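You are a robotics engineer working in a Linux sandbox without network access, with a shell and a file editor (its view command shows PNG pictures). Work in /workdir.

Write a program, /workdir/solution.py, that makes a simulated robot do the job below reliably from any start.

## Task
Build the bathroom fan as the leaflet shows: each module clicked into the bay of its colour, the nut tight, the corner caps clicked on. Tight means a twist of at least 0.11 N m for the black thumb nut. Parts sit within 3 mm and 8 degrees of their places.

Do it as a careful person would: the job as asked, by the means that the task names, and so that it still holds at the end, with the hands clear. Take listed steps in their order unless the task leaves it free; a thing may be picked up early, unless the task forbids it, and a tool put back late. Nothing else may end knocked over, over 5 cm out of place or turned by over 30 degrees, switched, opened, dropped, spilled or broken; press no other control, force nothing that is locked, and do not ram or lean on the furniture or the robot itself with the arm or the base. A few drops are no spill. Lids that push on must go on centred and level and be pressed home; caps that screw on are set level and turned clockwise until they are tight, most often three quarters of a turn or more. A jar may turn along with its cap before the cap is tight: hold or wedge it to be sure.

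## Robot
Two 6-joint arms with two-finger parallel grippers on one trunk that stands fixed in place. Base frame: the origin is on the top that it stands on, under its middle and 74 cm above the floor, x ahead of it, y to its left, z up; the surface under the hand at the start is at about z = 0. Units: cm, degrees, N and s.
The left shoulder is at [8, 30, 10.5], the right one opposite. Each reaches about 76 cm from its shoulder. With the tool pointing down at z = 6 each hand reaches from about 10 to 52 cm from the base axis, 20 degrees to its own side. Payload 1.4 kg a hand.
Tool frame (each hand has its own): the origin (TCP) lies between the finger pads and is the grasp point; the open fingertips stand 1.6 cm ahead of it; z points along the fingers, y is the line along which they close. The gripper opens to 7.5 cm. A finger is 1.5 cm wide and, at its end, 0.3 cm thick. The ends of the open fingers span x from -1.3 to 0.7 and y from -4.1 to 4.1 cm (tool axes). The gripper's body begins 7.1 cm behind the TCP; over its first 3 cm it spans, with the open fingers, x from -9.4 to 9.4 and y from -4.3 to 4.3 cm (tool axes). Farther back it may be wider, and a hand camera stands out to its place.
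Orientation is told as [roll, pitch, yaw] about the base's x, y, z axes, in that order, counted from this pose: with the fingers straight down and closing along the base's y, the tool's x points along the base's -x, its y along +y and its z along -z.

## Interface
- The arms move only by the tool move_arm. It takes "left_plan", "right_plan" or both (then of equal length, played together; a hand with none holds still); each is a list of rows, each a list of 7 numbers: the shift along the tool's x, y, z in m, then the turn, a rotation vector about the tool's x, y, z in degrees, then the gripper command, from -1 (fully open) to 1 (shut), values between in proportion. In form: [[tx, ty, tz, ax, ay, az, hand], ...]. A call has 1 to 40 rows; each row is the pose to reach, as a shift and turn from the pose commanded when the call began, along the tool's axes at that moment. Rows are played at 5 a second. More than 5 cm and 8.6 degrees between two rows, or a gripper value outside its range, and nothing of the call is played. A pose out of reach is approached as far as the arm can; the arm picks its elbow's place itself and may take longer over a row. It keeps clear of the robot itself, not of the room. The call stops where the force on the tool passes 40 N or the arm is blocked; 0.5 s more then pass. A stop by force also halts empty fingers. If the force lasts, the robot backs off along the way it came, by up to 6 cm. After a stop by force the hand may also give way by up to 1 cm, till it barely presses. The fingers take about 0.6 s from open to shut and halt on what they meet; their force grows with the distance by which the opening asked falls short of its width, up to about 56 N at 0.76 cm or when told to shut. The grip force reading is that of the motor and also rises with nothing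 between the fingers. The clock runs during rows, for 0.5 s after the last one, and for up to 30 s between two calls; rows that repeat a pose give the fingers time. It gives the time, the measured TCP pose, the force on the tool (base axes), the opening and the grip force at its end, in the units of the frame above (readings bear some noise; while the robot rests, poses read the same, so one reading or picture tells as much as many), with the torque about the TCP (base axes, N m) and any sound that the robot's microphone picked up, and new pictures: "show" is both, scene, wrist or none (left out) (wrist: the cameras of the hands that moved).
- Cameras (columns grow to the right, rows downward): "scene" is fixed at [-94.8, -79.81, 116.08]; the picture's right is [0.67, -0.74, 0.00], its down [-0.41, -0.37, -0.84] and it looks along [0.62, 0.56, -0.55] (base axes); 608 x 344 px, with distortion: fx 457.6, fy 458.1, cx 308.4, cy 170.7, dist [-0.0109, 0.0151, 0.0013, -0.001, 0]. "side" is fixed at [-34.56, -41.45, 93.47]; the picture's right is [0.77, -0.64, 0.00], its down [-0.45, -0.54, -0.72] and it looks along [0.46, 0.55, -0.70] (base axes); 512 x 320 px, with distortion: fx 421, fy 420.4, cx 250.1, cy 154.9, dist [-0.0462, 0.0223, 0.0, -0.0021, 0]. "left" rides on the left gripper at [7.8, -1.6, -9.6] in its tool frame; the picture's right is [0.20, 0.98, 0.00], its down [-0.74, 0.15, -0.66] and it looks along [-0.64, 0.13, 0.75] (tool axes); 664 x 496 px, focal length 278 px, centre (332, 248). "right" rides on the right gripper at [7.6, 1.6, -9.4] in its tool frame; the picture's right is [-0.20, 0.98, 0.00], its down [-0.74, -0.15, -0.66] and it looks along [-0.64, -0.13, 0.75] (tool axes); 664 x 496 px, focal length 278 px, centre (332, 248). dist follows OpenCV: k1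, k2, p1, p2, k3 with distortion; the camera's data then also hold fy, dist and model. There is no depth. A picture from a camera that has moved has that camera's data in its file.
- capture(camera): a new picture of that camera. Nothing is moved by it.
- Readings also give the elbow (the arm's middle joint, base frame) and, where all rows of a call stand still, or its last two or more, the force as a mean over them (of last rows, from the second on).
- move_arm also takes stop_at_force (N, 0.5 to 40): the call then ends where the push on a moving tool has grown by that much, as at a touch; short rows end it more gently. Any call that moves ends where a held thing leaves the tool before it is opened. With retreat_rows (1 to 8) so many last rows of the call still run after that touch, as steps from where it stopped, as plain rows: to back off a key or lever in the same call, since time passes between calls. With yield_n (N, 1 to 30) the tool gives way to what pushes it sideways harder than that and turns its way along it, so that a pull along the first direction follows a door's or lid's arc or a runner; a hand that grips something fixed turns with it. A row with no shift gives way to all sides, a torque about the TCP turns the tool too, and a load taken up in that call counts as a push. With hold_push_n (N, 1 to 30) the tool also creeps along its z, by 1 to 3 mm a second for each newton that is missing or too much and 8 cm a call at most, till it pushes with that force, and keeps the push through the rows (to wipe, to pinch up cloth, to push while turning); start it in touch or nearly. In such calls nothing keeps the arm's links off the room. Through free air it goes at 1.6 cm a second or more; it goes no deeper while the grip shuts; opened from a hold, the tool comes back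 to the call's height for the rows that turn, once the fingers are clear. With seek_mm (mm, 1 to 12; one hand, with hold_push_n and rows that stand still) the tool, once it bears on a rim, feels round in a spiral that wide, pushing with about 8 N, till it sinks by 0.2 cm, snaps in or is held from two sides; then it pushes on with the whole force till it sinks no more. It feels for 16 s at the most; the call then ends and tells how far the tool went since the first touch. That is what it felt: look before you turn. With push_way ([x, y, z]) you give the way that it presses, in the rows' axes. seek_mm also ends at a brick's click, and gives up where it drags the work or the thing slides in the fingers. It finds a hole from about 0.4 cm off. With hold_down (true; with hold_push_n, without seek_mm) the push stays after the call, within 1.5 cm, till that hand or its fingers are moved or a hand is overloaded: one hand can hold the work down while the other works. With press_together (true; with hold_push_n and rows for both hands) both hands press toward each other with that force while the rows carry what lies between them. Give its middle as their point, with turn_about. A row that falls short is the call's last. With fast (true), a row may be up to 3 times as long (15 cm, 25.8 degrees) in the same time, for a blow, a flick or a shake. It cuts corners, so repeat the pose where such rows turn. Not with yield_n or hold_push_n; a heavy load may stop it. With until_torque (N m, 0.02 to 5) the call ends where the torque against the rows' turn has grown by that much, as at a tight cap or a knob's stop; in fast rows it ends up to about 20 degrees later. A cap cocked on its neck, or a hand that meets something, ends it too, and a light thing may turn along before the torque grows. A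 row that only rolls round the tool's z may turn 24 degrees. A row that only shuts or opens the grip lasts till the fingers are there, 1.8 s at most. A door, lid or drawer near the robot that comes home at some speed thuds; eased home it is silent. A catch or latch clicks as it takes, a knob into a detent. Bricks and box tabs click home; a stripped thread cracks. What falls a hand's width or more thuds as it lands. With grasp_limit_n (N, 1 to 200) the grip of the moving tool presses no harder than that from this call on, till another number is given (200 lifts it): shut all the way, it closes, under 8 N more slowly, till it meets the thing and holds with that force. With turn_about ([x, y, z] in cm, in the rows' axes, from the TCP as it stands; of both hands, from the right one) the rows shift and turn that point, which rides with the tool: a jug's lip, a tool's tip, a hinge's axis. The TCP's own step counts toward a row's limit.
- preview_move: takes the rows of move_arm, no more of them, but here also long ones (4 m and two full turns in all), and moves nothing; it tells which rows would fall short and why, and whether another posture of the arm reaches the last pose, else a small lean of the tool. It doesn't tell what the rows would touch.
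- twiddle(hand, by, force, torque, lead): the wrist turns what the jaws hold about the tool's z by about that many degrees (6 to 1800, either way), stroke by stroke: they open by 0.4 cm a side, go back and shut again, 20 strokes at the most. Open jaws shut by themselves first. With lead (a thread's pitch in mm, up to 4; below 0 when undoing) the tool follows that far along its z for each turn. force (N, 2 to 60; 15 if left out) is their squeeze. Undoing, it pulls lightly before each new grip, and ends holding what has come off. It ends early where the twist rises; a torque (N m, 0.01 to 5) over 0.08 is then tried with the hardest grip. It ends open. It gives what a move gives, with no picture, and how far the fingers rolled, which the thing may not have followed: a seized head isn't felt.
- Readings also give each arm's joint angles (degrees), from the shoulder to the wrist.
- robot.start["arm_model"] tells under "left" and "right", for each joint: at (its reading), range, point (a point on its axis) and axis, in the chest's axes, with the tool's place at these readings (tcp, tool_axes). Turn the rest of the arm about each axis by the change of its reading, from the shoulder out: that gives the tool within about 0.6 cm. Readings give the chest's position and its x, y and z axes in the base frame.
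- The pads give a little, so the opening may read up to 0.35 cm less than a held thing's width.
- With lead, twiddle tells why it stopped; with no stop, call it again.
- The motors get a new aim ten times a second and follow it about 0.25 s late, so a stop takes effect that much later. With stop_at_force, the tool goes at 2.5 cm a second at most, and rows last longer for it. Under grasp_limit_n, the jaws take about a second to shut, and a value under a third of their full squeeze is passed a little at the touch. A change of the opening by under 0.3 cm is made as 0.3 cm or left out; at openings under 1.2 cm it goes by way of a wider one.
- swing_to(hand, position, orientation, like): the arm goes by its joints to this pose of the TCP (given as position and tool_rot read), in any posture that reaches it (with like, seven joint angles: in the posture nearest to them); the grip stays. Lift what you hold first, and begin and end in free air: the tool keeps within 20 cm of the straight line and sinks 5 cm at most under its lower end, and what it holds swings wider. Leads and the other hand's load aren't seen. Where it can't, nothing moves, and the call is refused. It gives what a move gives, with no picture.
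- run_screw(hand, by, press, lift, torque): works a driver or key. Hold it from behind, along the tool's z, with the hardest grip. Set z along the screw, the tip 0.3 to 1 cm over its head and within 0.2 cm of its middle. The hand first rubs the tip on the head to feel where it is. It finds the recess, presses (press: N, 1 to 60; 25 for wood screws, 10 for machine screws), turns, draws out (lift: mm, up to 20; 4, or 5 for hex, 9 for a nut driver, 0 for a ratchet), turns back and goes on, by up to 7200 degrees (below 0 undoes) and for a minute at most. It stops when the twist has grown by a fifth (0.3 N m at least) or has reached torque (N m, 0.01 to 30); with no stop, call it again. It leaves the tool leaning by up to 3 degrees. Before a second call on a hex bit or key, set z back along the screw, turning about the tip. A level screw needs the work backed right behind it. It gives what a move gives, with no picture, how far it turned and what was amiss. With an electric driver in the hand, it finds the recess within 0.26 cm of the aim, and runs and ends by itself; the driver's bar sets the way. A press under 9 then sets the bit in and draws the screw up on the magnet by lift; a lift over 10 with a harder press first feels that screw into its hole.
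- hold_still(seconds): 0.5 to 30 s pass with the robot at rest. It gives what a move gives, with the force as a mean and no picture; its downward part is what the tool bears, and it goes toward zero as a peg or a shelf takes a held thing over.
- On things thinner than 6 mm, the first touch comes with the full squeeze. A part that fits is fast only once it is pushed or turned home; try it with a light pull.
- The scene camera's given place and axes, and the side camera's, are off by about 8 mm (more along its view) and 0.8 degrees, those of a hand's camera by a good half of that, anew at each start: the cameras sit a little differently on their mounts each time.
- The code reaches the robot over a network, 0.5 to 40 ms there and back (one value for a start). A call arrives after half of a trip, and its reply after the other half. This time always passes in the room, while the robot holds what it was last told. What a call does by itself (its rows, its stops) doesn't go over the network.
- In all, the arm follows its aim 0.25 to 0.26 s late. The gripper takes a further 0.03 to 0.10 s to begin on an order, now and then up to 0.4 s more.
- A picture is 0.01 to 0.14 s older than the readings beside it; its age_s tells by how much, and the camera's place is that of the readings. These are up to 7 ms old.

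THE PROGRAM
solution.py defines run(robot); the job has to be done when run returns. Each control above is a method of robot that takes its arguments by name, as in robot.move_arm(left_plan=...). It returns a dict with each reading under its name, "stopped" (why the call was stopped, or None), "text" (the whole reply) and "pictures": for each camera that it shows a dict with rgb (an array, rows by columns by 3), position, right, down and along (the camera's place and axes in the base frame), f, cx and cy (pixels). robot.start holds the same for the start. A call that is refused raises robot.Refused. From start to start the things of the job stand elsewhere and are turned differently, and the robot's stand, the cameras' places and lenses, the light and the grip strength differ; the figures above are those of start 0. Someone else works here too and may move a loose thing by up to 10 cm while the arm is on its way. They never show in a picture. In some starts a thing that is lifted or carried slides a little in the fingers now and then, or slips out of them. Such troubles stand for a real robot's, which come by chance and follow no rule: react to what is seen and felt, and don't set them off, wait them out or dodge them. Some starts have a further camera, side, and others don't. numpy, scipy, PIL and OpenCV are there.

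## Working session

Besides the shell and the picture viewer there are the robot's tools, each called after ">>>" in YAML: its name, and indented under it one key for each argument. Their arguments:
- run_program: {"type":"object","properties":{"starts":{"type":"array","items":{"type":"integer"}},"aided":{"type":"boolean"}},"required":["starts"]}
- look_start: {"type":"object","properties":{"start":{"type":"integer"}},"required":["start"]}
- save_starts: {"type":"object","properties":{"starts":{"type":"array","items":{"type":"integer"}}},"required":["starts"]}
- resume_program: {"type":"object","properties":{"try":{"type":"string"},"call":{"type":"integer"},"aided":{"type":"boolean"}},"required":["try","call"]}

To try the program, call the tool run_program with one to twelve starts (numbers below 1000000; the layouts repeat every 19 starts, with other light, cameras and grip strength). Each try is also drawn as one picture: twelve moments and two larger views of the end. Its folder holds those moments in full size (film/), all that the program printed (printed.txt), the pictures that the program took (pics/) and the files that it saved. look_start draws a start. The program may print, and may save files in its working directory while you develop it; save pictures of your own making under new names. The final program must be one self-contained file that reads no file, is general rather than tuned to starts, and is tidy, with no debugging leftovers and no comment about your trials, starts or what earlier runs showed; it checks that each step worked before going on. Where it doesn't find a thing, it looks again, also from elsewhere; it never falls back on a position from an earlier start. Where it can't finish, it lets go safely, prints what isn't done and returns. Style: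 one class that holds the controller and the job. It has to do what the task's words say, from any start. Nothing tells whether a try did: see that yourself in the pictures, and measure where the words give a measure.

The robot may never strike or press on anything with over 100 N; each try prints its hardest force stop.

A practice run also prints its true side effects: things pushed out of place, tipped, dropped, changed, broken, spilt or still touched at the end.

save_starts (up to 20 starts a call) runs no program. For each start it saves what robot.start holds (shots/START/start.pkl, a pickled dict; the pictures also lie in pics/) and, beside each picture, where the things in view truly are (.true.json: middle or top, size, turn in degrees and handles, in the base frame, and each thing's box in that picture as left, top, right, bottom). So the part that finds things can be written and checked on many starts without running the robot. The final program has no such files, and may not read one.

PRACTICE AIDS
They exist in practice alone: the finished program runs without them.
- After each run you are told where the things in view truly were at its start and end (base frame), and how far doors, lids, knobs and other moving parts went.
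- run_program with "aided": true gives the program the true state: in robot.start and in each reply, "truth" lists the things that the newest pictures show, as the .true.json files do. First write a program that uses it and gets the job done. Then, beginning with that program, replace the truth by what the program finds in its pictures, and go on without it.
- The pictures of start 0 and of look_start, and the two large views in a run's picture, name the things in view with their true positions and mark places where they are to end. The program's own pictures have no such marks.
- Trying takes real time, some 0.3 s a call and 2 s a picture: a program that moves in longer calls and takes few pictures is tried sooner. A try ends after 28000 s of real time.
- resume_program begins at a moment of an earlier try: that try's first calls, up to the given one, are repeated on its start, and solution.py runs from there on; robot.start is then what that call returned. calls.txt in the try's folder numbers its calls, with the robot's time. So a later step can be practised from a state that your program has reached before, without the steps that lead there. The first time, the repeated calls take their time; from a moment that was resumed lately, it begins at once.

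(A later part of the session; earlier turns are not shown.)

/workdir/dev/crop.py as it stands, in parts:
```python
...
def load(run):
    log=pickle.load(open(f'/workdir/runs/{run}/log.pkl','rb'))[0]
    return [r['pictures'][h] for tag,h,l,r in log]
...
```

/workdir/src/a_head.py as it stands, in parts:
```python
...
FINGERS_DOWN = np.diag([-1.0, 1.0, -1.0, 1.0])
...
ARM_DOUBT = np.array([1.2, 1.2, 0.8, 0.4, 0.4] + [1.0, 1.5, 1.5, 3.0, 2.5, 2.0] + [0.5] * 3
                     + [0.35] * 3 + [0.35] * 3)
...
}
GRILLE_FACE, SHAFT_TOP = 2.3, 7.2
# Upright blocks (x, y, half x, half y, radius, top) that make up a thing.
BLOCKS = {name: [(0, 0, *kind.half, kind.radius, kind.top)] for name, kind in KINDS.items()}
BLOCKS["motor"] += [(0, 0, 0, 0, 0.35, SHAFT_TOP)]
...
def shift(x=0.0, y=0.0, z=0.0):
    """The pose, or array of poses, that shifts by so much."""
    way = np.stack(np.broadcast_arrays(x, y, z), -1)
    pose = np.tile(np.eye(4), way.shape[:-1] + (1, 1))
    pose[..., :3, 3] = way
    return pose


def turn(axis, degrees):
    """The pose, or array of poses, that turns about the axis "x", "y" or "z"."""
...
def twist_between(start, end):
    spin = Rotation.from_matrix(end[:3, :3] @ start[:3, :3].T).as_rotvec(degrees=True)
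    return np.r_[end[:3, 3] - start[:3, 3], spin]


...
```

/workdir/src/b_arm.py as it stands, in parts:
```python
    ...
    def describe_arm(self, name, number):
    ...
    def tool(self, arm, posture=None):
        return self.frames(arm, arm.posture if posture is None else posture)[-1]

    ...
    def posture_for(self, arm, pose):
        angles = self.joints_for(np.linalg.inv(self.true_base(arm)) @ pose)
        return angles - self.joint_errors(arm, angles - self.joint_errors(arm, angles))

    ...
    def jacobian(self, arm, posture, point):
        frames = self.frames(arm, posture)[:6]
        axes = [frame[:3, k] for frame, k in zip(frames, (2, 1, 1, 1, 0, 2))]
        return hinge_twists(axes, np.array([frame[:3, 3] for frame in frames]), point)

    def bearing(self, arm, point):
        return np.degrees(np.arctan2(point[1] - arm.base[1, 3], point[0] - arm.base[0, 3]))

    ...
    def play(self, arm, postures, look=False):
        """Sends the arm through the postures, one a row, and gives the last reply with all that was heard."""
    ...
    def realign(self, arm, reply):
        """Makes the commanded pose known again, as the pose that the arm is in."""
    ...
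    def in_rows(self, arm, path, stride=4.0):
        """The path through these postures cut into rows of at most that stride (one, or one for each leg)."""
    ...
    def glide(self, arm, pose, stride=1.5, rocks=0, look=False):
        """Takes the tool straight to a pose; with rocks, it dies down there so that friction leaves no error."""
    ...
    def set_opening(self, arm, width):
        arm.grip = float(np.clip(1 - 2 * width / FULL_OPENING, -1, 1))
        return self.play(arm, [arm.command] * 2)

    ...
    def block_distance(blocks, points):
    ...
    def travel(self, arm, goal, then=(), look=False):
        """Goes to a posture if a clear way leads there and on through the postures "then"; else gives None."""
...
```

```bash
cd /workdir; cat src/c_see.py
```

```text
    # ------------------------------------------------------------------ fitting shapes to pictures

    def view_of(self, arm, reply):
        """A hand camera's picture with the readings that go with it."""
        picture = reply["pictures"][arm.name]
        view = Record(arm=arm, posture=arm.posture, width=arm.width, f=picture["f"], slopes=None,
                      centre=np.array([picture["cx"], picture["cy"]]) - 0.5,
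                      image=np.asarray(picture["rgb"], np.float32), load=arm.load)
        return self.placed(view)

    def placed(self, view):
        view.tool = self.tool(view.arm, view.posture)
        view.camera = view.tool @ self.true_mount(view.arm)
        return view

    def look(self, arm):
        return self.view_of(arm, self.robot.capture(camera=arm.name))

    @staticmethod
    def pixels(view, points):
        inside = (points - view.camera[:3, 3]) @ view.camera[:3, :3]
        return view.f * inside[..., :2] / np.maximum(inside[..., 2:], 0.01) + view.centre

    @staticmethod
    def sample(image, pixels):
        flat = pixels.reshape(-1, 2).astype(np.float32)
        rows = np.resize(flat, (-(-len(flat) // 1000), 1000, 2))
        values = cv2.remap(image, rows, None, cv2.INTER_LINEAR, borderMode=cv2.BORDER_REPLICATE)
        return values.reshape((-1,) + image.shape[2:])[:len(flat)].reshape(pixels.shape[:-1] + image.shape[2:])

    @staticmethod
    def in_frame(view, pixels, margin=3):
        return ((pixels > margin) & (pixels < np.array(view.image.shape[1::-1]) - 1 - margin)).all(-1)

    @staticmethod
    def drum_edges(eye, radius, bottom, top, sign=0):
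        """The edges of an upright cylinder as they are seen from the eye."""
        facing, across = np.arctan2(eye[1], eye[0]), np.arccos(min(radius / np.hypot(*eye[:2]), 1.0))
        edges = [arc([0, 0, top], radius - 0.02, 40, sign)]
        if across > 0.7:
            edges.append(arc([0, 0, bottom], radius, 14, 0, facing, 0.9 * across))
            for angle in (facing - across, facing + across):
                x, y = radius * np.cos(angle), radius * np.sin(angle)
                edges.append(line([x, y, bottom], [x, y, top], 4, trim=0.25))
        return edges

    @staticmethod
    def box_edges(eye, half, top):
        edges = []
        for start, end, outward in sides(0, np.array(half), top):
            count = int(4 * np.linalg.norm(end - start)) + 2
            edges.append(line(start, end, count))
            if (eye - start) @ outward > 0.15 * (eye[2] - top):
                edges.append(line(start - [0, 0, top], end - [0, 0, top], count))
                edges += [line(corner - [0, 0, top], corner, 3, trim=0.3) for corner in (start, end)]
        return edges

    def housing_edges(self, eye):
        edges = [line(start, end, 26, -1, 0.2) for start, end, _ in sides(0, 8, PLATE)]
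        fitted = [part.kind for part in self.parts if part.fitted]
        for name, centre in BAYS.items():
            half = np.array(KINDS[name].half)
            for (start, end, outward), (outer_start, outer_end, _) in zip(sides(centre, half + 0.035, BAY_WALL),
                                                                          sides(centre, half + 0.224, BAY_WALL)):
                towards = (eye - start) @ outward
                if towards < -0.5:
                    edges.append(line(outer_start, outer_end, 5, -1))
                if name not in fitted and towards > 0.5:
                    edges.append(line(start, end, 8, 1, 0.2))
                elif name not in fitted:
                    edges.append(line(start - [0, 0, 0.47], end - [0, 0, 0.47], 4, 1, 0.35))
        facing = np.arctan2(eye[1], eye[0])
        edges.append(arc([0, 0, PLATE], 4.6, 30, 1, facing, 1.4))
        if "motor" not in fitted:
            deep = np.vstack([arc([0, 0, 1.03], 4.6, 24, 1, facing + np.pi, 1.2)]
                             + [arc([0, 0, CUP_RIM], radius, 16, sign, middle, 1.25)
                                for radius, sign in ((2.44, -1), (2.11, 1)) for middle in (np.pi / 2, -np.pi / 2)])
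            at_rim = eye + (deep[:, :3] - eye) * (eye[2] - PLATE) / (eye[2] - deep[:, 2:3])
            edges.append(deep[np.hypot(at_rim[:, 0], at_rim[:, 1]) < 4.45])
        return edges

    @staticmethod
    def grille_edges(eye):
        edges = [line(start, end, 20, -1, 0.1) for start, end, outward in sides(0, 8, GRILLE_FACE)
                 if (eye - start) @ outward < 0]
        edges += [line(start, end, 10, 0, 0.1) for start, end, outward in sides(0, 8, GRILLE_FACE)
                  if (eye - start) @ outward >= 0]
        for half, sign in ((5.15, 1), (4.65, -1), (4.2, 1), (3.75, -1), (3.3, 1), (2.85, -1)):
            for start, end, outward in sides(0, half, GRILLE_FACE):
                if sign * (eye - start) @ outward > 0:
                    middle = (start + end) / 2
                    edges += [line(start, middle, 5, sign, 0.2), line(middle, end, 5, sign, 0.2)]
        return edges

    def edges(self, kind, eye):
        """Samples on the edges that a thing shows to an eye placed so in the thing's own frame."""
        if kind == "housing":
            return np.vstack(self.housing_edges(eye))
        if kind == "grille":
            return np.vstack(self.grille_edges(eye))
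        shape = KINDS[kind]
        if kind == "motor":
            return np.vstack([arc([0, 0, shape.top], shape.radius, 60, -1), arc([0, 0, SHAFT_TOP], 0.22, 8)])
        if kind == "impeller":
            return np.vstack([arc([0, 0, shape.top], shape.radius, 48), arc([0, 0, shape.top], 0.46, 14, 1)])
        if shape.radius:
            return np.vstack(self.drum_edges(eye, shape.radius, 0, shape.top))
        return np.vstack(self.box_edges(eye, shape.half, shape.top))

    @staticmethod
    def hand_solids(width):
        """The hand as convex bodies in the tool's frame."""
        (tip, knee, shoulder), back = FINGER_FRONT, FINGER_BACK
        pieces = [[tip, knee, back[0], back[1], back[0] + [0, 0.2, 0], back[1] + [0, 0.5, 0]],
                  [knee, shoulder, back[1], back[3], back[1] + [0, 0.5, 0], back[3] + [0, 2.2, 0],
                   [0.7, 2.5, -7.0], [-5.5, 2.5, -7.0]]]
        solids = [np.stack(grid([-7.8, 0.9], [-4.9, 4.9], [-20.0, -6.1]), 1)]
        for piece, side in itertools.product(pieces, (1, -1)):
            corners = np.vstack([piece, np.multiply(piece, [1, 0, 1])])
            solids.append((corners + [0, width / 2, 0]) * [1, side, 1])
        return solids

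    def screens(self, view, subject):
        """The planes of the convex bodies that may hide a thing in a view."""
        solids = [carried(view.tool, corners) for corners in self.hand_solids(view.width)]
        for thing in self.parts + [self.housing]:
            held = view.load is not None and view.load.part is thing
            pose = view.tool @ view.load.pose if held else thing.pose
            if pose is None or thing is subject or (view.load is not None and view.load.part is subject):
                continue
            if thing is self.housing and subject is not None and subject.fitted:
                continue
            if thing.fitted or held or thing is self.housing or thing.kind in ("motor", "grille"):
                solids += [carried(pose, block_corners(block)) for block in BLOCKS[thing.kind]]
        return [hull_planes(corners) for corners in solids]

    @staticmethod
    def unhidden(eye, points, screens, margin=0.06):
        """Which points the eye sees past all the bodies."""
        seen, rays = np.ones(len(points), bool), points - eye
        for planes in screens:
            rate = rays @ planes[:, :3].T
            when = (margin - planes[:, :3] @ eye - planes[:, 3]) / np.where(np.abs(rate) < 1e-9, 1e-9, rate)
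            enters = np.where(rate < 0, when, -np.inf).max(1)
            leaves = np.where(rate >= 0, when, np.inf).min(1)
            seen &= ~((enters < leaves) & (enters < 1) & (leaves > 0))
        return seen

    def visible_edges(self, view, kind, pose, screens):
        """The edge samples that the view shows, and their share of all."""
        edges = self.edges(kind, np.linalg.solve(pose, view.camera[:, 3])[:3])
        points = carried(pose, edges[:, :3])
        seen = self.in_frame(view, self.pixels(view, points)) & self.unhidden(view.camera[:3, 3], points, screens)
        return edges[seen], seen.mean()

    def projected(self, view, edges, pose):
        """The samples' places in the picture and their normals there."""
        pixels = self.pixels(view, carried(pose, edges[:, :3]))
        along = self.pixels(view, carried(pose, edges[:, :3] + 0.01 * edges[:, 3:6])) - pixels
        along /= np.linalg.norm(along, axis=-1, keepdims=True) + 1e-12
        return pixels, along[..., ::-1] * [-1, 1]

    def best_match(self, view, edges, poses):
        """The one of many poses at which the edges lie best on the picture's."""
        if view.slopes is None:
            smooth = cv2.GaussianBlur(view.image, (0, 0), 1.0)
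            dx, dy = (cv2.Sobel(smooth, -1, k, 1 - k, ksize=1) for k in (1, 0))
            view.slopes = np.dstack([(dx * dx).sum(2), (dx * dy).sum(2), (dy * dy).sum(2)])
            view.rise = np.dstack([dx.sum(2), dy.sum(2)])
        edges = edges[::1 + len(edges) // 120]
        scores = []
        for batch in np.array_split(poses, 1 + len(poses) // 2000):
            pixels, normals = self.projected(view, edges, batch)
            (xx, xy, yy), (nx, ny) = np.moveaxis(self.sample(view.slopes, pixels), -1, 0), np.moveaxis(normals, -1, 0)
            across = np.maximum(xx * nx * nx + 2 * xy * nx * ny + yy * ny * ny, 0)
            strength = np.maximum(np.sqrt(across) - np.sqrt(np.maximum(xx + yy - across, 0)), 0)
            strength *= (self.sample(view.rise, pixels) * normals).sum(-1) * edges[:, 6] >= 0
            scores.append((strength / (strength + 20)).mean(1))
        return poses[np.argmax(np.concatenate(scores))]

    def edge_offsets(self, view, pixels, normals, signs, reach):
        """How far along its normal each sample finds an edge, and that edge's contrast."""
        steps = np.arange(-reach - 1.25, reach + 1.3, 0.5)
        spots = pixels[:, None] + normals[:, None] * steps[:, None]
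        along = (normals[:, ::-1] * [1, -1])[:, None]
        profile = sum(self.sample(view.image, spots + k * along) for k in (-1, -0.33, 0.33, 1)) / 4
        change, steps = profile[:, 3:] - profile[:, :-3], (steps[3:] + steps[:-3]) / 2
        contrast = np.linalg.norm(change, axis=2) * (change.sum(2) * signs[:, None] >= 0)
        before, here, after = contrast[:, :-2], contrast[:, 1:-1], contrast[:, 2:]
        peaks = here * (here >= before) * (here > after)
        pick = np.arange(len(pixels)), np.argmax(peaks * np.exp(-0.5 * (steps[1:-1] / reach) ** 2), 1)
        bend = np.minimum(before[pick] - 2 * here[pick] + after[pick], -1e-6)
        return steps[1:-1][pick[1]] + 0.25 * np.clip((before[pick] - after[pick]) / bend, -2, 2), peaks[pick]

    def refine(self, view, edges, pose, doubt, expected=None, reaches=(3, 2, 1.5, 1.5)):
        """Fits a pose to the picture's edges; "doubt" is the covariance of its twist from the expected one."""
        expected, prior = pose if expected is None else expected, np.linalg.inv(doubt)
        for reach in reaches:
            pixels, normals = self.projected(view, edges, pose)
            offsets, contrast = self.edge_offsets(view, pixels, normals, edges[:, 6], reach)
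            points = carried(pose, edges[:, :3])
            inside = (points - view.camera[:3, 3]) @ view.camera[:3, :3]
            slope = np.c_[normals, -(normals * inside[:, :2]).sum(1) / inside[:, 2]] * view.f / inside[:, 2:]
            slope = slope @ view.camera[:3, :3].T
            jacobian = np.c_[slope, np.radians(np.cross(points - pose[:3, 3], slope))]
            step = np.zeros(6)
            for scale in (reach, reach / 2, reach / 3):
                weight = np.clip((contrast - 5) / 25, 0, 1) / (1 + ((offsets - jacobian @ step) / scale) ** 2) ** 2
                information = 4 * (jacobian.T * weight) @ jacobian
                step = np.linalg.solve(information + prior,
                                       4 * jacobian.T @ (weight * offsets) + prior @ twist_between(pose, expected))
            pose = twisted(pose, step)
        agree = (np.abs(offsets - jacobian @ step) < 0.8) & (contrast > 9)
        return Record(pose=pose, information=information, quality=agree.mean(), count=agree.sum(), edges=edges,
                      spread=np.linalg.inv(information + prior), view=view)

    def match(self, view, thing, poses, doubt, expected=None):
        """The best fit of a thing's shape near any of the poses; None if too little of it is in view."""
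        screens = self.screens(view, thing)
        pose = poses[len(poses) // 2]
        for stage in ("search", "fit", "refit"):
            edges, share = self.visible_edges(view, thing.kind, pose, screens)
            if len(edges) < 14:
                return None
            if stage == "search":
                pose = self.best_match(view, edges, poses) if len(poses) > 1 else pose
                expected = pose if expected is None else expected
            else:
                fit = self.refine(view, edges, pose, doubt, expected, (3, 2) if stage == "fit" else (1.5, 1.5))
                pose = fit.pose
        fit.share = share
        return fit

    # ------------------------------------------------------------------ calibration

    def sensitivity(self, view, point):
        """How a point seen in a view moves with the unknowns of its arm, and its doubt from the joints' play."""
        joints = self.jacobian(view.arm, view.posture, point)
        slide, axes = np.eye(6, 3), view.tool[:3, :3]
        full = np.zeros((6, len(self.estimate)))
        full[:, view.arm.unknowns] = np.hstack([
            slide, hinge_twists(np.eye(3)[:2], view.arm.base[:3, 3], point), joints,
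            joints[:, 1:4] * self.levers(view.posture), slide @ axes, hinge_twists(axes.T, view.camera[:3, 3], point)])
        return full, (joints * JOINT_PLAY ** 2) @ joints.T + np.diag([0.02] * 3 + [0.05] * 3) ** 2

    def doubt_about(self, view, thing, pose):
        """The covariance of the twist by which a view shows a standing thing off its true pose."""
        slope, play = self.sensitivity(view, pose[:3, 3])
        if thing is self.housing:
            slope[[0, 1, 5], [0, 1, 2]] = -1
        return slope @ self.covariance @ slope.T + play

    def calibrate(self, fit=None, thing=None):
        """Adds a sighting, and fits the housing's place and the arms' errors to all sightings."""
        if fit is not None:
            distance = np.linalg.norm(fit.pose[:3, 3] - fit.view.camera[:3, 3])
            ray = np.r_[fit.pose[:3, 3] - fit.view.camera[:3, 3], 0, 0, 0] / distance
            noise = np.linalg.inv(fit.information + np.diag([1e-2] * 3 + [1e-3] * 3))
            noise += np.outer(ray, ray) * (0.002 if thing.kind in ("housing", "grille") else 0.015) ** 2 * distance ** 2
            self.sightings.append(Record(view=Record(arm=fit.view.arm, posture=fit.view.posture), thing=thing,
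                                         relative=np.linalg.solve(fit.view.camera, fit.pose), noise=noise))
        prior = np.diag(np.r_[[1e-3] * 3, ARM_DOUBT ** -2, ARM_DOUBT ** -2])
        for _ in range(3 if len(self.sightings) < 8 else 1):
            information, pull = prior.copy(), -prior @ np.r_[0, 0, 0, self.estimate[3:]]
            for arm in self.arms:
                mount = slice(arm.unknowns.stop - 6, arm.unknowns.stop)
                for found, weight in arm.fingers:
                    information[mount, mount] += weight / len(arm.fingers) ** 0.5
                    pull[mount] += weight @ (found - self.estimate[mount]) / len(arm.fingers) ** 0.5
            for sighting in self.sightings:
                pose = self.placed(sighting.view).camera @ sighting.relative
                slope, play = self.sensitivity(sighting.view, pose[:3, 3])
                if sighting.thing is self.housing:
                    slope[[0, 1, 5], [0, 1, 2]] = -1
                    error, rows = twist_between(pose, self.housing.pose), list(range(6))
                else:
                    error = twist_between(pose, shift(z=-pose[2, 3]) @ upright(pose))
                    rows = [2, 3, 4] if sighting.thing.kind == "grille" else [2]
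                weight = np.linalg.inv((sighting.noise + play)[np.ix_(rows, rows)])
                if sighting is not self.sightings[-1]:
                    weight /= 1 + error[rows] @ weight @ error[rows] / (4 * len(rows))
                information += slope[rows].T @ weight @ slope[rows]
                pull += slope[rows].T @ weight @ error[rows]
            self.covariance = np.linalg.inv(information)
            self.estimate = self.estimate + self.covariance @ pull
            if self.housing.pose is not None:
                self.housing.pose = shift(*self.estimate[:2]) @ turn("z", self.estimate[2])
        for part in self.parts:
            if part.fitted:
                part.pose = self.housing.pose @ part.seat

    def measure_fingers(self, view):
        """Finds how the camera sits on the hand from the outline of the wide open fingers."""
        edges = []
        for side in (1, -1):
            front, back = ((points + [0, FULL_OPENING / 2, 0]) * [1, side, 1] for points in (FINGER_FRONT, FINGER_BACK))
            edges += [line(front[0], front[1], 14, -side, 0.1), line(front[1], front[2], 14, -side, 0.1),
                      line(back[0], front[0] - [0, 0.25 * side, 0], 4, -side, 0.25), line(back[1], back[0], 8, -side)]
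        edges = np.vstack(edges)
        arm = view.arm
        in_tool = Record(**{**vars(view), "camera": arm.mount})
        pose = np.eye(4)
        for reach, step in ((1.05, 0.15), (0.15, 0.05)):
            x, y, z = grid(*[span(reach, step)] * 3)
            pose = self.best_match(in_tool, edges, pose @ shift(x, y, z))
        at_camera = shift(*arm.mount[:3, 3])
        edges[:, :3] -= arm.mount[:3, 3]
        fit = self.refine(in_tool, edges, pose @ at_camera, np.diag(ARM_DOUBT[14:] ** 2), at_camera, (4, 3, 2, 1.5))
        if fit.quality > 0.6:
            weight = np.linalg.inv(np.linalg.inv(fit.information + 1e-3 * np.eye(6)) + np.diag([.03] * 3 + [.3] * 3) ** 2)
            arm.fingers.append((-twist_between(at_camera, fit.pose), weight))
            self.calibrate()
            self.placed(view)
        return fit

    def sight_housing(self, view):
        """The housing's pose as this view shows it, or None."""
        if self.housing.pose is None:
            return None
        doubt = self.doubt_about(view, self.housing, self.housing.pose)
        poses, reach = self.housing.pose[None], 3 * np.sqrt(doubt[[0, 1, 5], [0, 1, 5]])
        if reach[:2].max() > 0.4:
            x, y, yaw = grid(span(min(reach[0], 5), 0.2), span(min(reach[1], 5), 0.2), span(min(reach[2], 9), 1.5))
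            poses = shift(x, y) @ self.housing.pose @ turn("z", yaw)
        fit = self.match(view, self.housing, poses, 4 * doubt, self.housing.pose)
        return fit if fit and fit.quality > 0.6 and fit.count > 60 else None
```

```bash
cd /workdir; head -c 2500 layouts.txt; echo; ls shots/0 shots/0/pics; python3 - <<'E'
import json
d=json.load(open('shots/0/pics/000_scene.true.json'))
print(type(d))
for t in (d if isinstance(d,list) else d.get('things',d)): print(t)
E
```

```text
== start 0 L [39.82, 29.51, 10.92] [-0.6, 0.7, 0.1] R [38.9, -22.14, 12.74] [-0.3, 0.1, 0.1] chest [-0.0, -0.01, 10.52] sh [6.0, 30.0, -4.09] [6.0, -30.0, -4.09]
   scene [-94.8  -79.81 116.08] (344, 608, 3) L 278.4 (496, 664, 3) R 278.4 [-34.56 -41.45  93.47]
     fan motor [15.5, 42.9, 3.6] [4.9, 4.2, 7.2] 175.0 0 
     grey impeller [20.5, 63.3, 1.2] [8.3, 8.6, 2.4] 104.0 0 
     fan grille [32.7, 47.2, 1.9] [16.0, 16.0, 3.8] -83.0 0 
     green timer module [18.1, -9.2, 0.9] [4.2, 1.8, 1.7] -92.0 0 
     orange terminal block [30.6, 6.7, 0.9] [3.2, 1.8, 1.7] 16.0 0 
     black capacitor [11.6, 6.5, 0.9] [1.8, 2.9, 1.7] -110.0 0 
     blue damp sensor [29.2, -12.7, 0.9] [1.8, 2.4, 1.7] -71.0 0 
     black thumb nut [7.8, 16.1, 0.7] [2.2, 2.2, 1.4] 176.0 0 
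     grey corner cap [18.1, 6.4, 0.7] [1.6, 1.6, 1.4] -106.0 0 
     grey corner cap [26.0, 1.7, 0.7] [1.6, 1.6, 1.4] 71.0 0 
     grey corner cap [30.5, 2.7, 0.7] [1.6, 1.6, 1.4] -82.0 0 
     grey corner cap [28.5, 11.9, 0.7] [1.6, 1.6, 1.4] 161.0 0 
     fan carton [52.0, -27.0, 8.5] [17.0, 11.0, 17.0] -99.0 0 
     fan housing [26.5, 25.0, 5.9] [16.0, 16.0, 9.8] -90.0 0 
     leaflet [57.6, 18.7, 13.3] [42.0, 19.3, 26.5] -103.0 0 
== start 1 L [39.44, 29.51, 12.05] [-0.5, 1.5, 0.2] R [38.81, -22.11, 12.61] [-0.3, 0.6, 0.2] chest [-0.01, -0.02, 10.51] sh [6.0, 30.0, -4.09] [6.0, -30.0, -4.09]
   scene [-10.3    4.6   62.07] (344, 608, 3) L 278.4 (496, 664, 3) R 278.4 False
     fan motor [12.3, 14.4, 3.6] [4.9, 4.2, 7.2] 134.0 0 
     grey impeller [22.3, 70.7, 1.2] [8.3, 8.6, 2.4] -177.0 0 
     fan grille [26.6, 51.1, 1.9] [16.0, 16.0, 3.8] -76.0 0 
     green timer module [42.0, 33.9, 0.9] [4.2, 1.8, 1.7] -145.0 0 
     orange terminal block [32.8, 5.2, 0.9] [3.2, 1.8, 1.7] -164.0 0 
     black capacitor [39.6, 5.2, 0.9] [1.8, 2.9, 1.7] 2.0 0 
     blue damp sensor [0.5, 19.5, 0.9] [1.8, 2.4, 1.7] -130.0 0 
     black thumb nut [37.7, 12.1, 0.7] [2.2, 2.2, 1.4] 112.0 0 
     grey corner cap [39.8, 0.0, 0.7] [1.6, 1.6, 1.4] 98.0 0 
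     grey corner cap [14.3, -1.0, 0.7] [1.6, 1.6, 1.4] 162.0 0 
     grey corner cap [25.8, 3.0, 0.7] [1.6, 1.6, 1.4] 105.0 0 
     grey corner cap [13.7, 8.1, 0.7] [1.6, 1.6, 1.4] 164.0 0 
     fan carton [52.0, -27.0, 8.5] [17.0, 11.0, 17.0] -99.0 0 
     fan housing [26.5, 25.0, 5.9] [16.0, 16.0, 9.8] -90.0 0 
     leaflet [58.7, 24.0, 13.3] [42.0, 19.3, 26.5] -96.0 0 
== start 2 L [39.58, 29.57, 11.95] [-0.4, 1.3, 0.1] R [38.79, -22.12, 12.55] [-0.3, 0.9, 0.2] ches
shots/0:
pics
start.pkl

shots/0/pics:
000_left.json
000_left.png
000_left.true.json
000_right.json
000_right.png
000_right.true.json
000_scene.json
000_scene.png
000_scene.true.json
000_side.json
000_side.png
000_side.true.json
<class 'dict'>
{'name': 'fan motor', 'centre': [15.5, 42.9, 3.6], 'size': [4.9, 4.2, 7.2], 'yaw': 175.0, 'tilt': 0, 'foot_top_z': [0.0, 7.2], 'box': [262, 172, 267, 185]}
{'name': 'grey impeller', 'centre': [20.5, 63.3, 1.2], 'size': [8.3, 8.6, 2.4], 'yaw': 104.0, 'tilt': 0, 'foot_top_z': [0.0, 2.4], 'box': [236, 158, 254, 168]}
{'name': 'fan grille', 'centre': [32.7, 47.2, 1.9], 'size': [16.0, 16.0, 3.8], 'yaw': -83.0, 'tilt': 0, 'foot_top_z': [0.0, 3.8], 'box': [263, 154, 311, 176]}
{'name': 'green timer module', 'centre': [18.1, -9.2, 0.9], 'size': [4.2, 1.8, 1.7], 'yaw': -92.0, 'tilt': 0, 'foot_top_z': [0.0, 1.7], 'box': [361, 229, 374, 239]}
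{'name': 'orange terminal block', 'centre': [30.6, 6.7, 0.9], 'size': [3.2, 1.8, 1.7], 'yaw': 16.0, 'tilt': 0, 'foot_top_z': [0.0, 1.7], 'box': [351, 198, 357, 207]}
{'name': 'black capacitor', 'centre': [11.6, 6.5, 0.9], 'size': [1.8, 2.9, 1.7], 'yaw': -110.0, 'tilt': 0, 'foot_top_z': [0.0, 1.7], 'box': [321, 221, 330, 227]}
{'name': 'blue damp sensor', 'centre': [29.2, -12.7, 0.9], 'size': [1.8, 2.4, 1.7], 'yaw': -71.0, 'tilt': 0, 'foot_top_z': [0.0, 1.7], 'box': [388, 220, 395, 228]}
{'name': 'black thumb nut', 'centre': [7.8, 16.1, 0.7], 'size': [2.2, 2.2, 1.4], 'yaw': 176.0, 'tilt': 0, 'foot_top_z': [0.0, 1.4], 'box': [297, 216, 303, 222]}
{'name': 'grey corner cap', 'centre': [18.1, 6.4, 0.7], 'size': [1.6, 1.6, 1.4], 'yaw': -106.0, 'tilt': 0, 'foot_top_z': [0.0, 1.4]}
{'name': 'grey corner cap', 'centre': [26.0, 1.7, 0.7], 'size': [1.6, 1.6, 1.4], 'yaw': 71.0, 'tilt': 0, 'foot_top_z': [0.0, 1.4]}
{'name': 'grey corner cap', 'centre': [30.5, 2.7, 0.7], 'size': [1.6, 1.6, 1.4], 'yaw': -82.0, 'tilt': 0, 'foot_top_z': [0.0, 1.4]}
{'name': 'grey corner cap', 'centre': [28.5, 11.9, 0.7], 'size': [1.6, 1.6, 1.4], 'yaw': 161.0, 'tilt': 0, 'foot_top_z': [0.0, 1.4]}
{'name': 'fan carton', 'centre': [52.0, -27.0, 8.5], 'size': [17.0, 11.0, 17.0], 'yaw': -99.0, 'tilt': 0, 'foot_top_z': [0.0, 17.0], 'box': [428, 165, 488, 230]}
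{'name': 'fan housing', 'centre': [26.5, 25.0, 5.9], 'size': [16.0, 16.0, 9.8], 'yaw': -90.0, 'tilt': 0, 'foot_top_z': [1.0, 10.8], 'box': [288, 158, 340, 194]}
{'name': 'leaflet', 'centre': [57.6, 18.7, 13.3], 'size': [42.0, 19.3, 26.5], 'yaw': -103.0, 'tilt': 0, 'foot_top_z': [0.0, 26.5], 'box': [326, 96, 417, 195]}
```

```bash
cd /workdir; cat dev/mont.py dev/crop.py; python3 - <<'E'
import pickle
s=pickle.load(open('shots/0/start.pkl','rb'))
for k,v in s.items():
    if k=='pictures':
        for c,p in v.items(): print(c,{a:(b if a!='rgb' else b.shape) for a,b in p.items()})
    else: print(k,v)
E
```

```text
import sys,cv2,numpy as np
def mont(files,out,cols=3,scale=1.0,rot=False,crop=None):
    ims=[]
    for f in files:
        im=cv2.imread(f) if isinstance(f,str) else f
        if crop: im=im[crop[1]:crop[3],crop[0]:crop[2]]
        if rot: im=im[::-1,::-1]
        im=cv2.resize(im,None,fx=scale,fy=scale,interpolation=cv2.INTER_CUBIC if scale>1 else cv2.INTER_AREA).copy()
        if isinstance(f,str): cv2.putText(im,f.split('/')[-1][:-4],(3,14),0,0.5,(0,0,255),1)
        ims.append(im)
    H=max(i.shape[0] for i in ims);W=max(i.shape[1] for i in ims)
    ims=[cv2.copyMakeBorder(i,0,H-i.shape[0],0,W-i.shape[1],0) for i in ims]
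    while len(ims)%cols: ims.append(ims[0]*0)
    cv2.imwrite(out,np.vstack([np.hstack(ims[i:i+cols]) for i in range(0,len(ims),cols)]))
if __name__=='__main__':
    import argparse
    a=argparse.ArgumentParser(); a.add_argument('f',nargs='+'); a.add_argument('-o',default='/workdir/viz/m.png'); a.add_argument('-c',type=int,default=3); a.add_argument('-s',type=float,default=1); a.add_argument('-r',action='store_true'); a.add_argument('--crop',type=int,nargs=4)
    a=a.parse_args(); mont(a.f,a.o,a.c,a.s,a.r,a.crop)
import sys; sys.path.insert(0,'/workdir/dev')
from mont import mont
import pickle,cv2,numpy as np
def load(run):
    log=pickle.load(open(f'/workdir/runs/{run}/log.pkl','rb'))[0]
    return [r['pictures'][h] for tag,h,l,r in log]
def crop(im,cx,cy,w,sc,gamma=1.0,label=''):
    """cx,cy in the picture turned upright"""
    im=im[::-1,::-1,::-1]
    im=cv2.copyMakeBorder(im,200,200,200,200,0)
    c=im[cy-w+200:cy+w+200,cx-w+200:cx+w+200]
    c=cv2.resize(c,None,fx=sc,fy=sc,interpolation=cv2.INTER_CUBIC)
    c=(255*(c/255.)**gamma).astype(np.uint8).copy()
    cv2.putText(c,label,(3,14),0,0.5,(0,0,255),1)
    return c
stopped None
text clock: 0.0
left_position: [39.82, 29.51, 10.92]
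left_tool_rot: [-0.6, 0.7, 0.1]
left_force: [-0.2, -0.2, -0.1]
left_ft_torque: [-0.05, -0.01, 0.0]
left_width: 7.5
left_grip_force: 0.1
left_joint angles: [0.5, 25.3, 0.0, 77.2, 78.1, 89.4, 0.6]
left_elbow: [19.29, 29.9, 34.41]
right_position: [38.9, -22.14, 12.74]
right_tool_rot: [-0.3, 0.1, 0.1]
right_force: [-0.9, -0.5, -0.1]
right_ft_torque: [0.0, 0.0, 0.01]
right_width: 7.5
right_grip_force: 0.1
right_joint angles: [12.0, 24.8, 0.0, 73.7, 81.6, 90.2, 11.9]
right_elbow: [18.79, -27.3, 34.51]
chest position: [-0.0, -0.01, 10.52]
chest axes: [[1.0, 0.0, 0.0], [0.0, 1.0, 0.0], [0.0, 0.0, 1.0]]
clock 0.0
left_position [39.82, 29.51, 10.92]
left_tool_rot [-0.6, 0.7, 0.1]
left_force [-0.2, -0.2, -0.1]
left_ft_torque [-0.05, -0.01, 0.0]
left_width 7.5
left_grip_force 0.1
left_joint angles [0.5, 25.3, 0.0, 77.2, 78.1, 89.4, 0.6]
left_elbow [19.29, 29.9, 34.41]
right_position [38.9, -22.14, 12.74]
right_tool_rot [-0.3, 0.1, 0.1]
right_force [-0.9, -0.5, -0.1]
right_ft_torque [0.0, 0.0, 0.01]
right_width 7.5
right_grip_force 0.1
right_joint angles [12.0, 24.8, 0.0, 73.7, 81.6, 90.2, 11.9]
right_elbow [18.79, -27.3, 34.51]
chest position [-0.0, -0.01, 10.52]
chest axes [[1.0, 0.0, 0.0], [0.0, 1.0, 0.0], [0.0, 0.0, 1.0]]
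scene {'position': array([-94.8 , -79.81, 116.08]), 'right': array([ 0.6739, -0.7389,  0.    ]), 'down': array([-0.4064, -0.3706, -0.8352]), 'along': array([ 0.6171,  0.5628, -0.55  ]), 'f': 457.6, 'cx': 308.4, 'cy': 170.7, 'fy': 458.1, 'dist': array([-0.0109,  0.0151,  0.0013, -0.001 ,  0.    ]), 'model': 'radial', 'age_s': 0.115, 'rgb': (344, 608, 3)}
right {'position': array([ 31.37, -20.63,  22.1 ]), 'right': array([ 0.2016,  0.9795, -0.0054]), 'down': array([ 0.7416, -0.1491,  0.6541]), 'along': array([ 0.6399, -0.1358, -0.7564]), 'f': 278.4, 'cx': 332.0, 'cy': 248.0, 'age_s': 0.119, 'rgb': (496, 664, 3)}
left {'position': array([32.11, 27.9 , 20.6 ]), 'right': array([-0.204 ,  0.979 , -0.0068]), 'down': array([0.7476, 0.1603, 0.6445]), 'along': array([ 0.6321,  0.1264, -0.7645]), 'f': 278.4, 'cx': 332.0, 'cy': 248.0, 'age_s': 0.093, 'rgb': (496, 664, 3)}
side {'position': array([-34.56, -41.45,  93.47]), 'right': array([ 0.7702, -0.6378,  0.    ]), 'down': array([-0.4456, -0.5382, -0.7154]), 'along': array([ 0.4562,  0.551 , -0.6988]), 'f': 421.0, 'cx': 250.1, 'cy': 154.9, 'fy': 420.4, 'dist': array([-0.0462,  0.0223,  0.    , -0.0021,  0.    ]), 'model': 'radial', 'age_s': 0.117, 'rgb': (320, 512, 3)}
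arm_model {'left': {'at': [0.48, 25.35, 0.0, 77.23, 78.14, 89.44, 0.61], 'range': [[-148.0, 173.0], [-88.0, 118.0], [0.0, 0.0], [2.0, 175.0], [-88.0, 88.0], [2.0, 178.0], [-118.0, 118.0]], 'point': [[6.0, 30.0, -4.09], [8.0, 29.98, 0.0], [8.0, 29.98, 0.0], [19.3, 29.89, 23.86], [44.52, 29.68, 24.38], [48.38, 29.65, 16.93], [44.38, 29.64, 13.45]], 'axis': [[0.0, 0.0, -1.0], [0.0084, 1.0, 0.0], [0.0, 0.0, 0.0], [0.0084, 1.0, 0.0], [0.0084, 1.0, 0.0], [0.9999, -0.0084, -0.0126], [0.0127, 0.0096, 0.9999]], 'slides': [False, False, False, False, False, False, False], 'tcp': [39.82, 29.51, 0.41], 'tool_axes': [[-0.9999, -0.0023, 0.0127], [-0.0024, 1.0, -0.0096], [-0.0127, -0.0096, -0.9999]]}, 'right': {'at': [12.01, 24.83, 0.0, 73.74, 81.63, 90.22, 11.87], 'range': [[-148.0, 173.0], [-88.0, 118.0], [0.0, 0.0], [2.0, 175.0], [-88.0, 88.0], [2.0, 178.0], [-118.0, 118.0]], 'point': [[6.0, -30.0, -4.09], [7.96, -29.58, 0.0], [7.96, -29.58, 0.0], [18.8, -27.28, 23.96], [43.37, -22.05, 26.25], [47.21, -21.24, 18.83], [43.34, -22.07, 15.32]], 'axis': [[0.0, 0.0, 1.0], [-0.208, 0.9781, 0.0], [0.0, 0.0, 0.0], [-0.208, 0.9781, 0.0], [-0.208, 0.9781, 0.0], [-0.9781, -0.208, 0.0034], [-0.0026, -0.0044, -1.0]], 'slides': [False, False, False, False, False, False, False], 'tcp': [38.9, -22.14, 2.23], 'tool_axes': [[-1.0, -0.0024, 0.0026], [-0.0024, 1.0, -0.0044], [-0.0026, -0.0044, -1.0]]}}
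```

```bash
cd /workdir; ls runs/004_start0 runs/004_start0/pics | head -50; head -20 runs/004_start0/calls.txt; cat runs/004_start0/pics/001_left.json 2>/dev/null | head -30; du -sh runs/*; cat dev/ex4.py | head -60
```

```text
runs/004_start0:
calls.txt
film
film.png
log.pkl
pics
printed.txt
solution.py

runs/004_start0/pics:
000_left.json
000_left.png
000_right.json
000_right.png
000_scene.json
000_scene.png
000_side.json
000_side.png
003_left.json
003_left.png
005_left.json
005_left.png
012_right.json
012_right.png
014_right.json
014_right.png
017_right.json
017_right.png
019_right.json
019_right.png
022_right.json
022_right.png
025_left.json
025_left.png
027_left.json
027_left.png
030_left.json
030_left.png
032_left.json
032_left.png
034_left.json
034_left.png
1 1.6 s move_arm
2 3.5 s move_arm
3 3.6 s capture
4 4.7 s move_arm
5 4.8 s capture
6 6.7 s move_arm
7 8.7 s move_arm
8 10.8 s move_arm
9 12.6 s move_arm
10 12.6 s capture
11 15.9 s move_arm
12 16.0 s capture
13 21.8 s move_arm
14 21.8 s capture
15 23.2 s move_arm
16 23.2 s capture
17 27.8 s move_arm
18 27.8 s capture
19 29.2 s move_arm
20 31.3 s move_arm
26M	runs/002_start0
61M	runs/003_start0
23M	runs/004_start0
5.7M	runs/005_start0
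def run(robot):
    np.set_printoptions(precision=2, suppress=True, linewidth=200)
    e = Ex(robot); h = 'left'; rng = np.random.default_rng(0)
    e.go(h, [36, 25, 18], radial(h, [36, 25, 18], 15)); e.go(h, [28, 8, 16], radial(h, [28, 8, 16], 5))
    r = robot.swing_to(hand='left', position=[22, 10, 10], orientation=[0, 0, -50]); e.last = r
    e.cmd['left'] = (np.array([22., 10, 10]), rpy([0, 0, -50])); p0, R = e.cmd[h]
    def test(name, path, n=10, spread=0.4):
        E = []; Q = []
        for k in range(n):
            p = p0 + rng.uniform(-spread, spread, 3); q = ik(h, p, R)
            qm = e.jrows(h, path(p, q)); E.append(rz(50) @ (e.pose(h)[0] - p)); Q.append(qm - q)
        print(name, 'mean', np.mean(E[1:], 0), 'sd', np.std(E[1:], 0), 'q mean', np.mean(Q[1:], 0), 'sd', np.std(Q[1:], 0))
    up = lambda p, z: ik(h, p + [0, 0, z], R)
    S = np.array([1, 1, -1, 1, 1, 1.])
    test('direct', lambda p, q: [q])
    test('down2 same', lambda p, q: [up(p, 2)] * 2 + [up(p, 1), q], spread=0)
    test('down2', lambda p, q: [up(p, 2)] * 2 + [up(p, 1), q])
    for a in (1.5, 2.5):
        test(f'joint {a} 1 row', lambda p, q: [q - a * S] * 2 + [q])
        test(f'joint {a} 3 rows', lambda p, q: [q - a * S] * 2 + [q - a * S * 2 / 3, q - a * S / 3, q])
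        test(f'joint {a} 8 rows', lambda p, q: [q - a * S] + [q - a * S * k / 8 for k in range(8, -1, -1)])
    test('dither6', lambda p, q: [q + a * S for a in (1.5, -1.25, 1, -.75, .5, -.25, 0)])
    test('dither14', lambda p, q: [q + (-1) ** k * 1.5 * (1 - k / 14) * S for k in range(15)])
    test('dither14 big', lambda p, q: [q + (-1) ** k * 2.5 * (1 - k / 14) * S for k in range(15)])
    test('dither8x2', lambda p, q: [q + (-1) ** (k // 2) * 1.5 * (1 - k // 2 / 8) * S for k in range(17)])
    e.save()
```

View /workdir/shots/1/pics/000_scene.png

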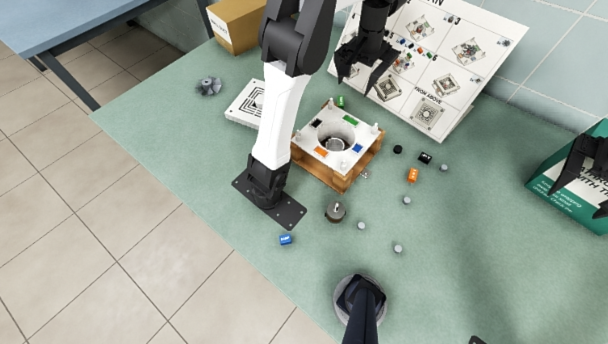

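```bash
cd /workdir; cat > dev/build.py <<'E'
#!/usr/bin/env python3
"""build.py [dev file ...]: joins src/*.py (and the dev files) into solution.py"""
import sys,glob
parts=[open(f).read().rstrip('\n')+'\n' for f in sorted(glob.glob('/workdir/src/*.py'))]
text='\n'.join(parts)
for f in sys.argv[1:]: text+='\n\n'+open(f'/workdir/dev/{f}.py').read()
open('/workdir/solution.py','w').write(text)
compile(text,'solution.py','exec')
print(len(text.splitlines()),'lines')
E
cat > dev/spy.py <<'E'
import pickle, time, traceback
np.set_printoptions(precision=2, suppress=True, linewidth=220)
NAMES = {'fan motor': 'motor', 'grey impeller': 'impeller', 'fan grille': 'grille', 'green timer module': 'green',
         'orange terminal block': 'orange', 'black capacitor': 'black', 'blue damp sensor': 'blue',
         'black thumb nut': 'nut', 'grey corner cap': 'cap', 'fan housing': 'housing'}


class Spy:
    def __init__(self, robot):
        self.robot, self.start, self.Refused, self.n = robot, robot.start, robot.Refused, 0
        self.log = [('start', {}, self.strip(robot.start))]
        self.truth, self.clock = robot.start.get('truth'), 0

    @staticmethod
    def strip(reply):
        out = dict(reply)
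        out['pictures'] = {k: {a: b for a, b in p.items() if a != 'rgb'} for k, p in (reply.get('pictures') or {}).items()}
        return out

    def __getattr__(self, name):
        def call(**kw):
            self.n += 1
            try:
                reply = getattr(self.robot, name)(**kw)
            except self.Refused as e:
                self.log.append((name, kw, str(e)))
                print('  #%d REFUSED %s %s' % (self.n, name, str(e)[:200]))
                raise
            self.log.append((name, kw, self.strip(reply)))
            self.clock = reply.get('clock', self.clock)
            if reply.get('truth'):
                self.truth = reply['truth']
            extra = [l for l in reply['text'].splitlines() if not l.startswith(('clock', 'left_', 'right_', 'chest', 'picture'))]
            if name not in ('capture', 'preview_move') and any(l.strip() for l in extra) and self.chatty(extra):
                print('  #%d %s: %s' % (self.n, name, ' | '.join(extra)[:400]))
            return reply
        return call

    def chatty(self, extra):
        return True

    def save(self):
        pickle.dump(self.log, open('log.pkl', 'wb'))

    def true(self, kind):
        return [t for t in self.truth or [] if NAMES.get(t['name']) == kind]
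E
cat > src/a_init.py <<'E'
    def __init__(self, robot):
        self.robot = robot
        self.estimate = np.zeros(3 + 2 * len(ARM_DOUBT))
        self.covariance = np.diag(np.r_[[1e3] * 3, ARM_DOUBT ** 2, ARM_DOUBT ** 2])
        self.sightings = []
        self.housing = Record(kind="housing", pose=None, fitted=False)
        self.parts = [Record(kind=kind, pose=None, fitted=False, seat=None) for kind in ORDER]
        self.arms = [self.describe_arm(name, number) for number, name in enumerate(("left", "right"))]
E
python3 - <<'E'
p='/workdir/src/a_head.py'
s=open(p).read()
s=s.replace('''GRILLE_FACE, SHAFT_TOP = 2.3, 7.2
''','''GRILLE_FACE, SHAFT_TOP = 2.3, 7.2
ORDER = ["motor", "impeller", "nut", "blue", "black", "orange", "green", "grille"] + ["cap"] * 4
''')
open(p,'w').write(s)
E
cat > dev/aid.py <<'E'
class Aided(FanBuilder):
    def unexplored_distance(self, centres):
        d = self.block_distance(self.big, centres)
        return d, d

    def from_truth(self, truth):
        self.big = []
        for t in truth:
            kind = NAMES.get(t['name'])
            pose = shift(*t['centre'][:2]) @ turn('z', t['yaw'])
            if kind == 'housing':
                self.estimate[:3] = *t['centre'][:2], t['yaw']
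                self.housing.pose = pose
                self.covariance[:3, :3] = np.eye(3) * 0.1
            elif kind:
                next(p for p in self.parts if p.kind == kind and p.pose is None).pose = pose
            else:
                self.big.append((*t['centre'][:2], t['yaw'], t['size'][0] / 2, t['size'][1] / 2, 0, t['size'][2]))
        self.big = np.array(self.big)

    def all_truth(self):
        return self.robot.start['truth']
E
cat > dev/ex5.py <<'E'
def run(robot):
    spy = Spy(robot)
    try:
        main(Aided(spy), spy)
    except Exception:
        traceback.print_exc(file=__import__('sys').stdout)
    spy.save()


def main(b, spy):
    b.from_truth(b.all_truth())
    arm = b.arms[0]
    b.realign(arm, spy.start)
    for where, tilt, dyaw in (((23, 9), 0, 0), ((23, 9), 10, 0), ((38, 0), 20, 0)):
        pose = lambda z: shift(*where, z) @ turn('z', b.bearing(arm, where) + dyaw) @ turn('y', -tilt) @ FINGERS_DOWN
        r = b.travel(arm, b.posture_for(arm, pose(6)))
        print('travel', r is not None)
        b.set_opening(arm, 0)
        for z in (4, 3, 2.5, 2, 1.5, 1, 0.5, 0, -0.5, -1, -1.5, -2, -1, 0, 1, 2, 4):
            goal = b.posture_for(arm, pose(z))
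            r = b.play(arm, b.in_rows(arm, [arm.command, goal], 0.5) + [goal] * 2)
            tw = twist_between(pose(z), b.tool(arm))
            J = b.jacobian(arm, arm.posture, b.tool(arm)[:3, 3]); J = np.vstack([np.degrees(J[:3]) / 100, J[3:]])
            tau = J.T @ np.r_[r['left_force'], r['left_ft_torque']]
            print(z, 'off', tw, 'dq', arm.posture - goal, 'F', r['left_force'], 'tau', tau)
            if r['halted']:
                break
        b.glide(arm, pose(6))
E
python3 dev/build.py spy aid ex5
```

```text
952 lines
```

>>> run_program:
  starts: [0]
  aided: true

```text
start 0: the program ran to its end; ended at 91 s after 64 calls; force stops 0; side effects: none; picture: runs/006_start0/film.png
truly, at the start (base frame, cm): fan motor middle [15.5, 42.9, 3.6], turned 175.0 degrees; grey impeller middle [20.5, 63.3, 1.2], turned 104.0 degrees; fan grille middle [32.7, 47.2, 1.9], turned -83.0 degrees; green timer module middle [18.1, -9.2, 0.9], turned -92.0 degrees; orange terminal block middle [30.6, 6.7, 0.9], turned 16.0 degrees; black capacitor middle [11.6, 6.5, 0.9], turned -110.0 degrees; blue damp sensor middle [29.2, -12.7, 0.9], turned -71.0 degrees; black thumb nut middle [7.8, 16.1, 0.7], turned 176.0 degrees; grey corner cap middle [18.1, 6.4, 0.7], turned -106.0 degrees; grey corner cap middle [26.0, 1.7, 0.7], turned 71.0 degrees; grey corner cap middle [30.5, 2.7, 0.7], turned -82.0 degrees; grey corner cap middle [28.5, 11.9, 0.7], turned 161.0 degrees; fan carton middle [52.0, -27.0, 8.5], turned -99.0 degrees; fan housing middle [26.5, 25.0, 5.9], turned -90.0 degrees; leaflet middle [57.6, 18.7, 13.3], turned -103.0 degrees
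truly, at the end (base frame, cm): fan motor middle [15.5, 42.9, 3.6], turned 175.0 degrees; grey impeller middle [20.5, 63.3, 1.2], turned 104.0 degrees; fan grille middle [32.7, 47.2, 1.9], turned -83.0 degrees; green timer module middle [18.1, -9.2, 0.9], turned -92.0 degrees; orange terminal block middle [30.6, 6.7, 0.9], turned 16.0 degrees; black capacitor middle [11.6, 6.5, 0.9], turned -110.0 degrees; blue damp sensor middle [29.2, -12.7, 0.9], turned -71.0 degrees; black thumb nut middle [7.8, 16.1, 0.7], turned 176.0 degrees; grey corner cap middle [18.1, 6.4, 0.7], turned -106.0 degrees; grey corner cap middle [26.0, 1.7, 0.7], turned 71.0 degrees; grey corner cap middle [30.5, 2.7, 0.7], turned -82.0 degrees; grey corner cap middle [28.5, 11.9, 0.7], turned 161.0 degrees; fan carton middle [52.0, -27.0, 8.5], turned -99.0 degrees; leaflet middle [57.6, 18.7, 13.3], turned -103.0 degrees; fan housing middle [26.5, 25.0, 5.9], turned -90.0 degrees
 [-0.03 -0.19  2.   -0.48 -0.78 -0.18] dq [-0.28 -1.87 -1.68  2.65  0.21  0.03] F [-0.6, -2.0, 8.9] tau [-0.78 -3.55 -2.59 -0.36 -0.28  0.11]
  #54 move_arm: left joints allow a turn about the tool's z of: [120.0, -120.0]
0 off [-0.05 -0.2   2.47 -0.62 -0.93 -0.18] dq [-0.31 -2.41 -1.92  3.23  0.22  0.06] F [-0.2, -1.7, 11.9] tau [-0.62 -4.84 -3.51 -0.55 -0.18  0.02]
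  #55 move_arm: left joints allow a turn about the tool's z of: [120.0, -120.0]
-0.5 off [-0.05 -0.23  2.95 -0.69 -0.87 -0.21] dq [-0.3  -2.75 -2.54  4.19  0.12  0.05] F [0.3, -0.5, 14.0] tau [-0.02 -5.61 -3.89 -0.45  0.01  0.05]
  #56 move_arm: left joints allow a turn about the tool's z of: [120.0, -120.0]
-1 off [-0.07 -0.24  3.42 -0.82 -1.01 -0.21] dq [-0.33 -3.33 -2.74  4.77  0.13  0.08] F [-0.1, -0.9, 16.7] tau [-0.31 -6.73 -4.67 -0.58 -0.06  0.02]
  #57 move_arm: left joints allow a turn about the tool's z of: [120.0, -120.0]
-1.5 off [-0.07 -0.22  3.9  -1.03 -1.23 -0.21] dq [-0.31 -4.02 -2.76  5.18  0.12  0.06] F [-0.8, 1.3, 17.1] tau [ 0.18 -6.68 -4.12 -0.09  0.13 -0.03]
  #58 move_arm: left joints allow a turn about the tool's z of: [120.0, -120.0]
-2 off [-0.08 -0.23  4.36 -1.17 -1.37 -0.21] dq [-0.33 -4.61 -2.92  5.73  0.13  0.08] F [-2.1, 0.5, 19.7] tau [-0.47 -7.68 -4.7  -0.07 -0.07  0.01]
  #59 move_arm: left joints allow a turn about the tool's z of: [120.0, -120.0]
-1 off [-0.07 -0.2   3.43 -1.17 -1.37 -0.21] dq [-0.29 -3.81 -1.92  3.93  0.12  0.04] F [-3.1, 2.1, 14.5] tau [-0.22 -5.51 -2.79  0.46 -0.02  0.05]
  #60 move_arm: left joints allow a turn about the tool's z of: [120.0, -120.0]
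0 off [-0.06 -0.17  2.48 -1.17 -1.37 -0.21] dq [-0.25 -3.07 -0.79  2.07  0.1   0.01] F [-4.8, 4.2, 8.5] tau [-0.08 -3.01 -0.44  1.16  0.02  0.02]
  #61 move_arm: left joints allow a turn about the tool's z of: [120.0, -120.0]
1 off [-0.07 -0.18  1.54 -1.17 -1.37 -0.21] dq [-0.27 -2.38  0.37  0.21  0.11  0.02] F [-5.9, 4.0, 2.1] tau [-0.48 -0.39  1.51  1.52 -0.13  0.05]
  #62 move_arm: left joints allow a turn about the tool's z of: [120.0, -120.0]
2 off [-0.07 -0.14  0.59 -0.55 -0.72 -0.21] dq [-0.23 -1.04  0.38 -0.24  0.09 -0.01] F [-3.4, 2.6, 0.9] tau [-0.2  -0.08  1.02  0.95 -0.07  0.01]
  #63 move_arm: left joints allow a turn about the tool's z of: [120.0, -120.0]
4 off [-0.14  0.01 -0.23  0.21  0.08 -0.21] dq [-0.15  0.05  0.42 -0.28  0.07 -0.09] F [-2.4, 2.1, -1.5] tau [-0.06  0.78  1.32  0.77 -0.01 -0.01]
  #64 move_arm: left joints allow a turn about the tool's z of: [120.0, -120.0]
```

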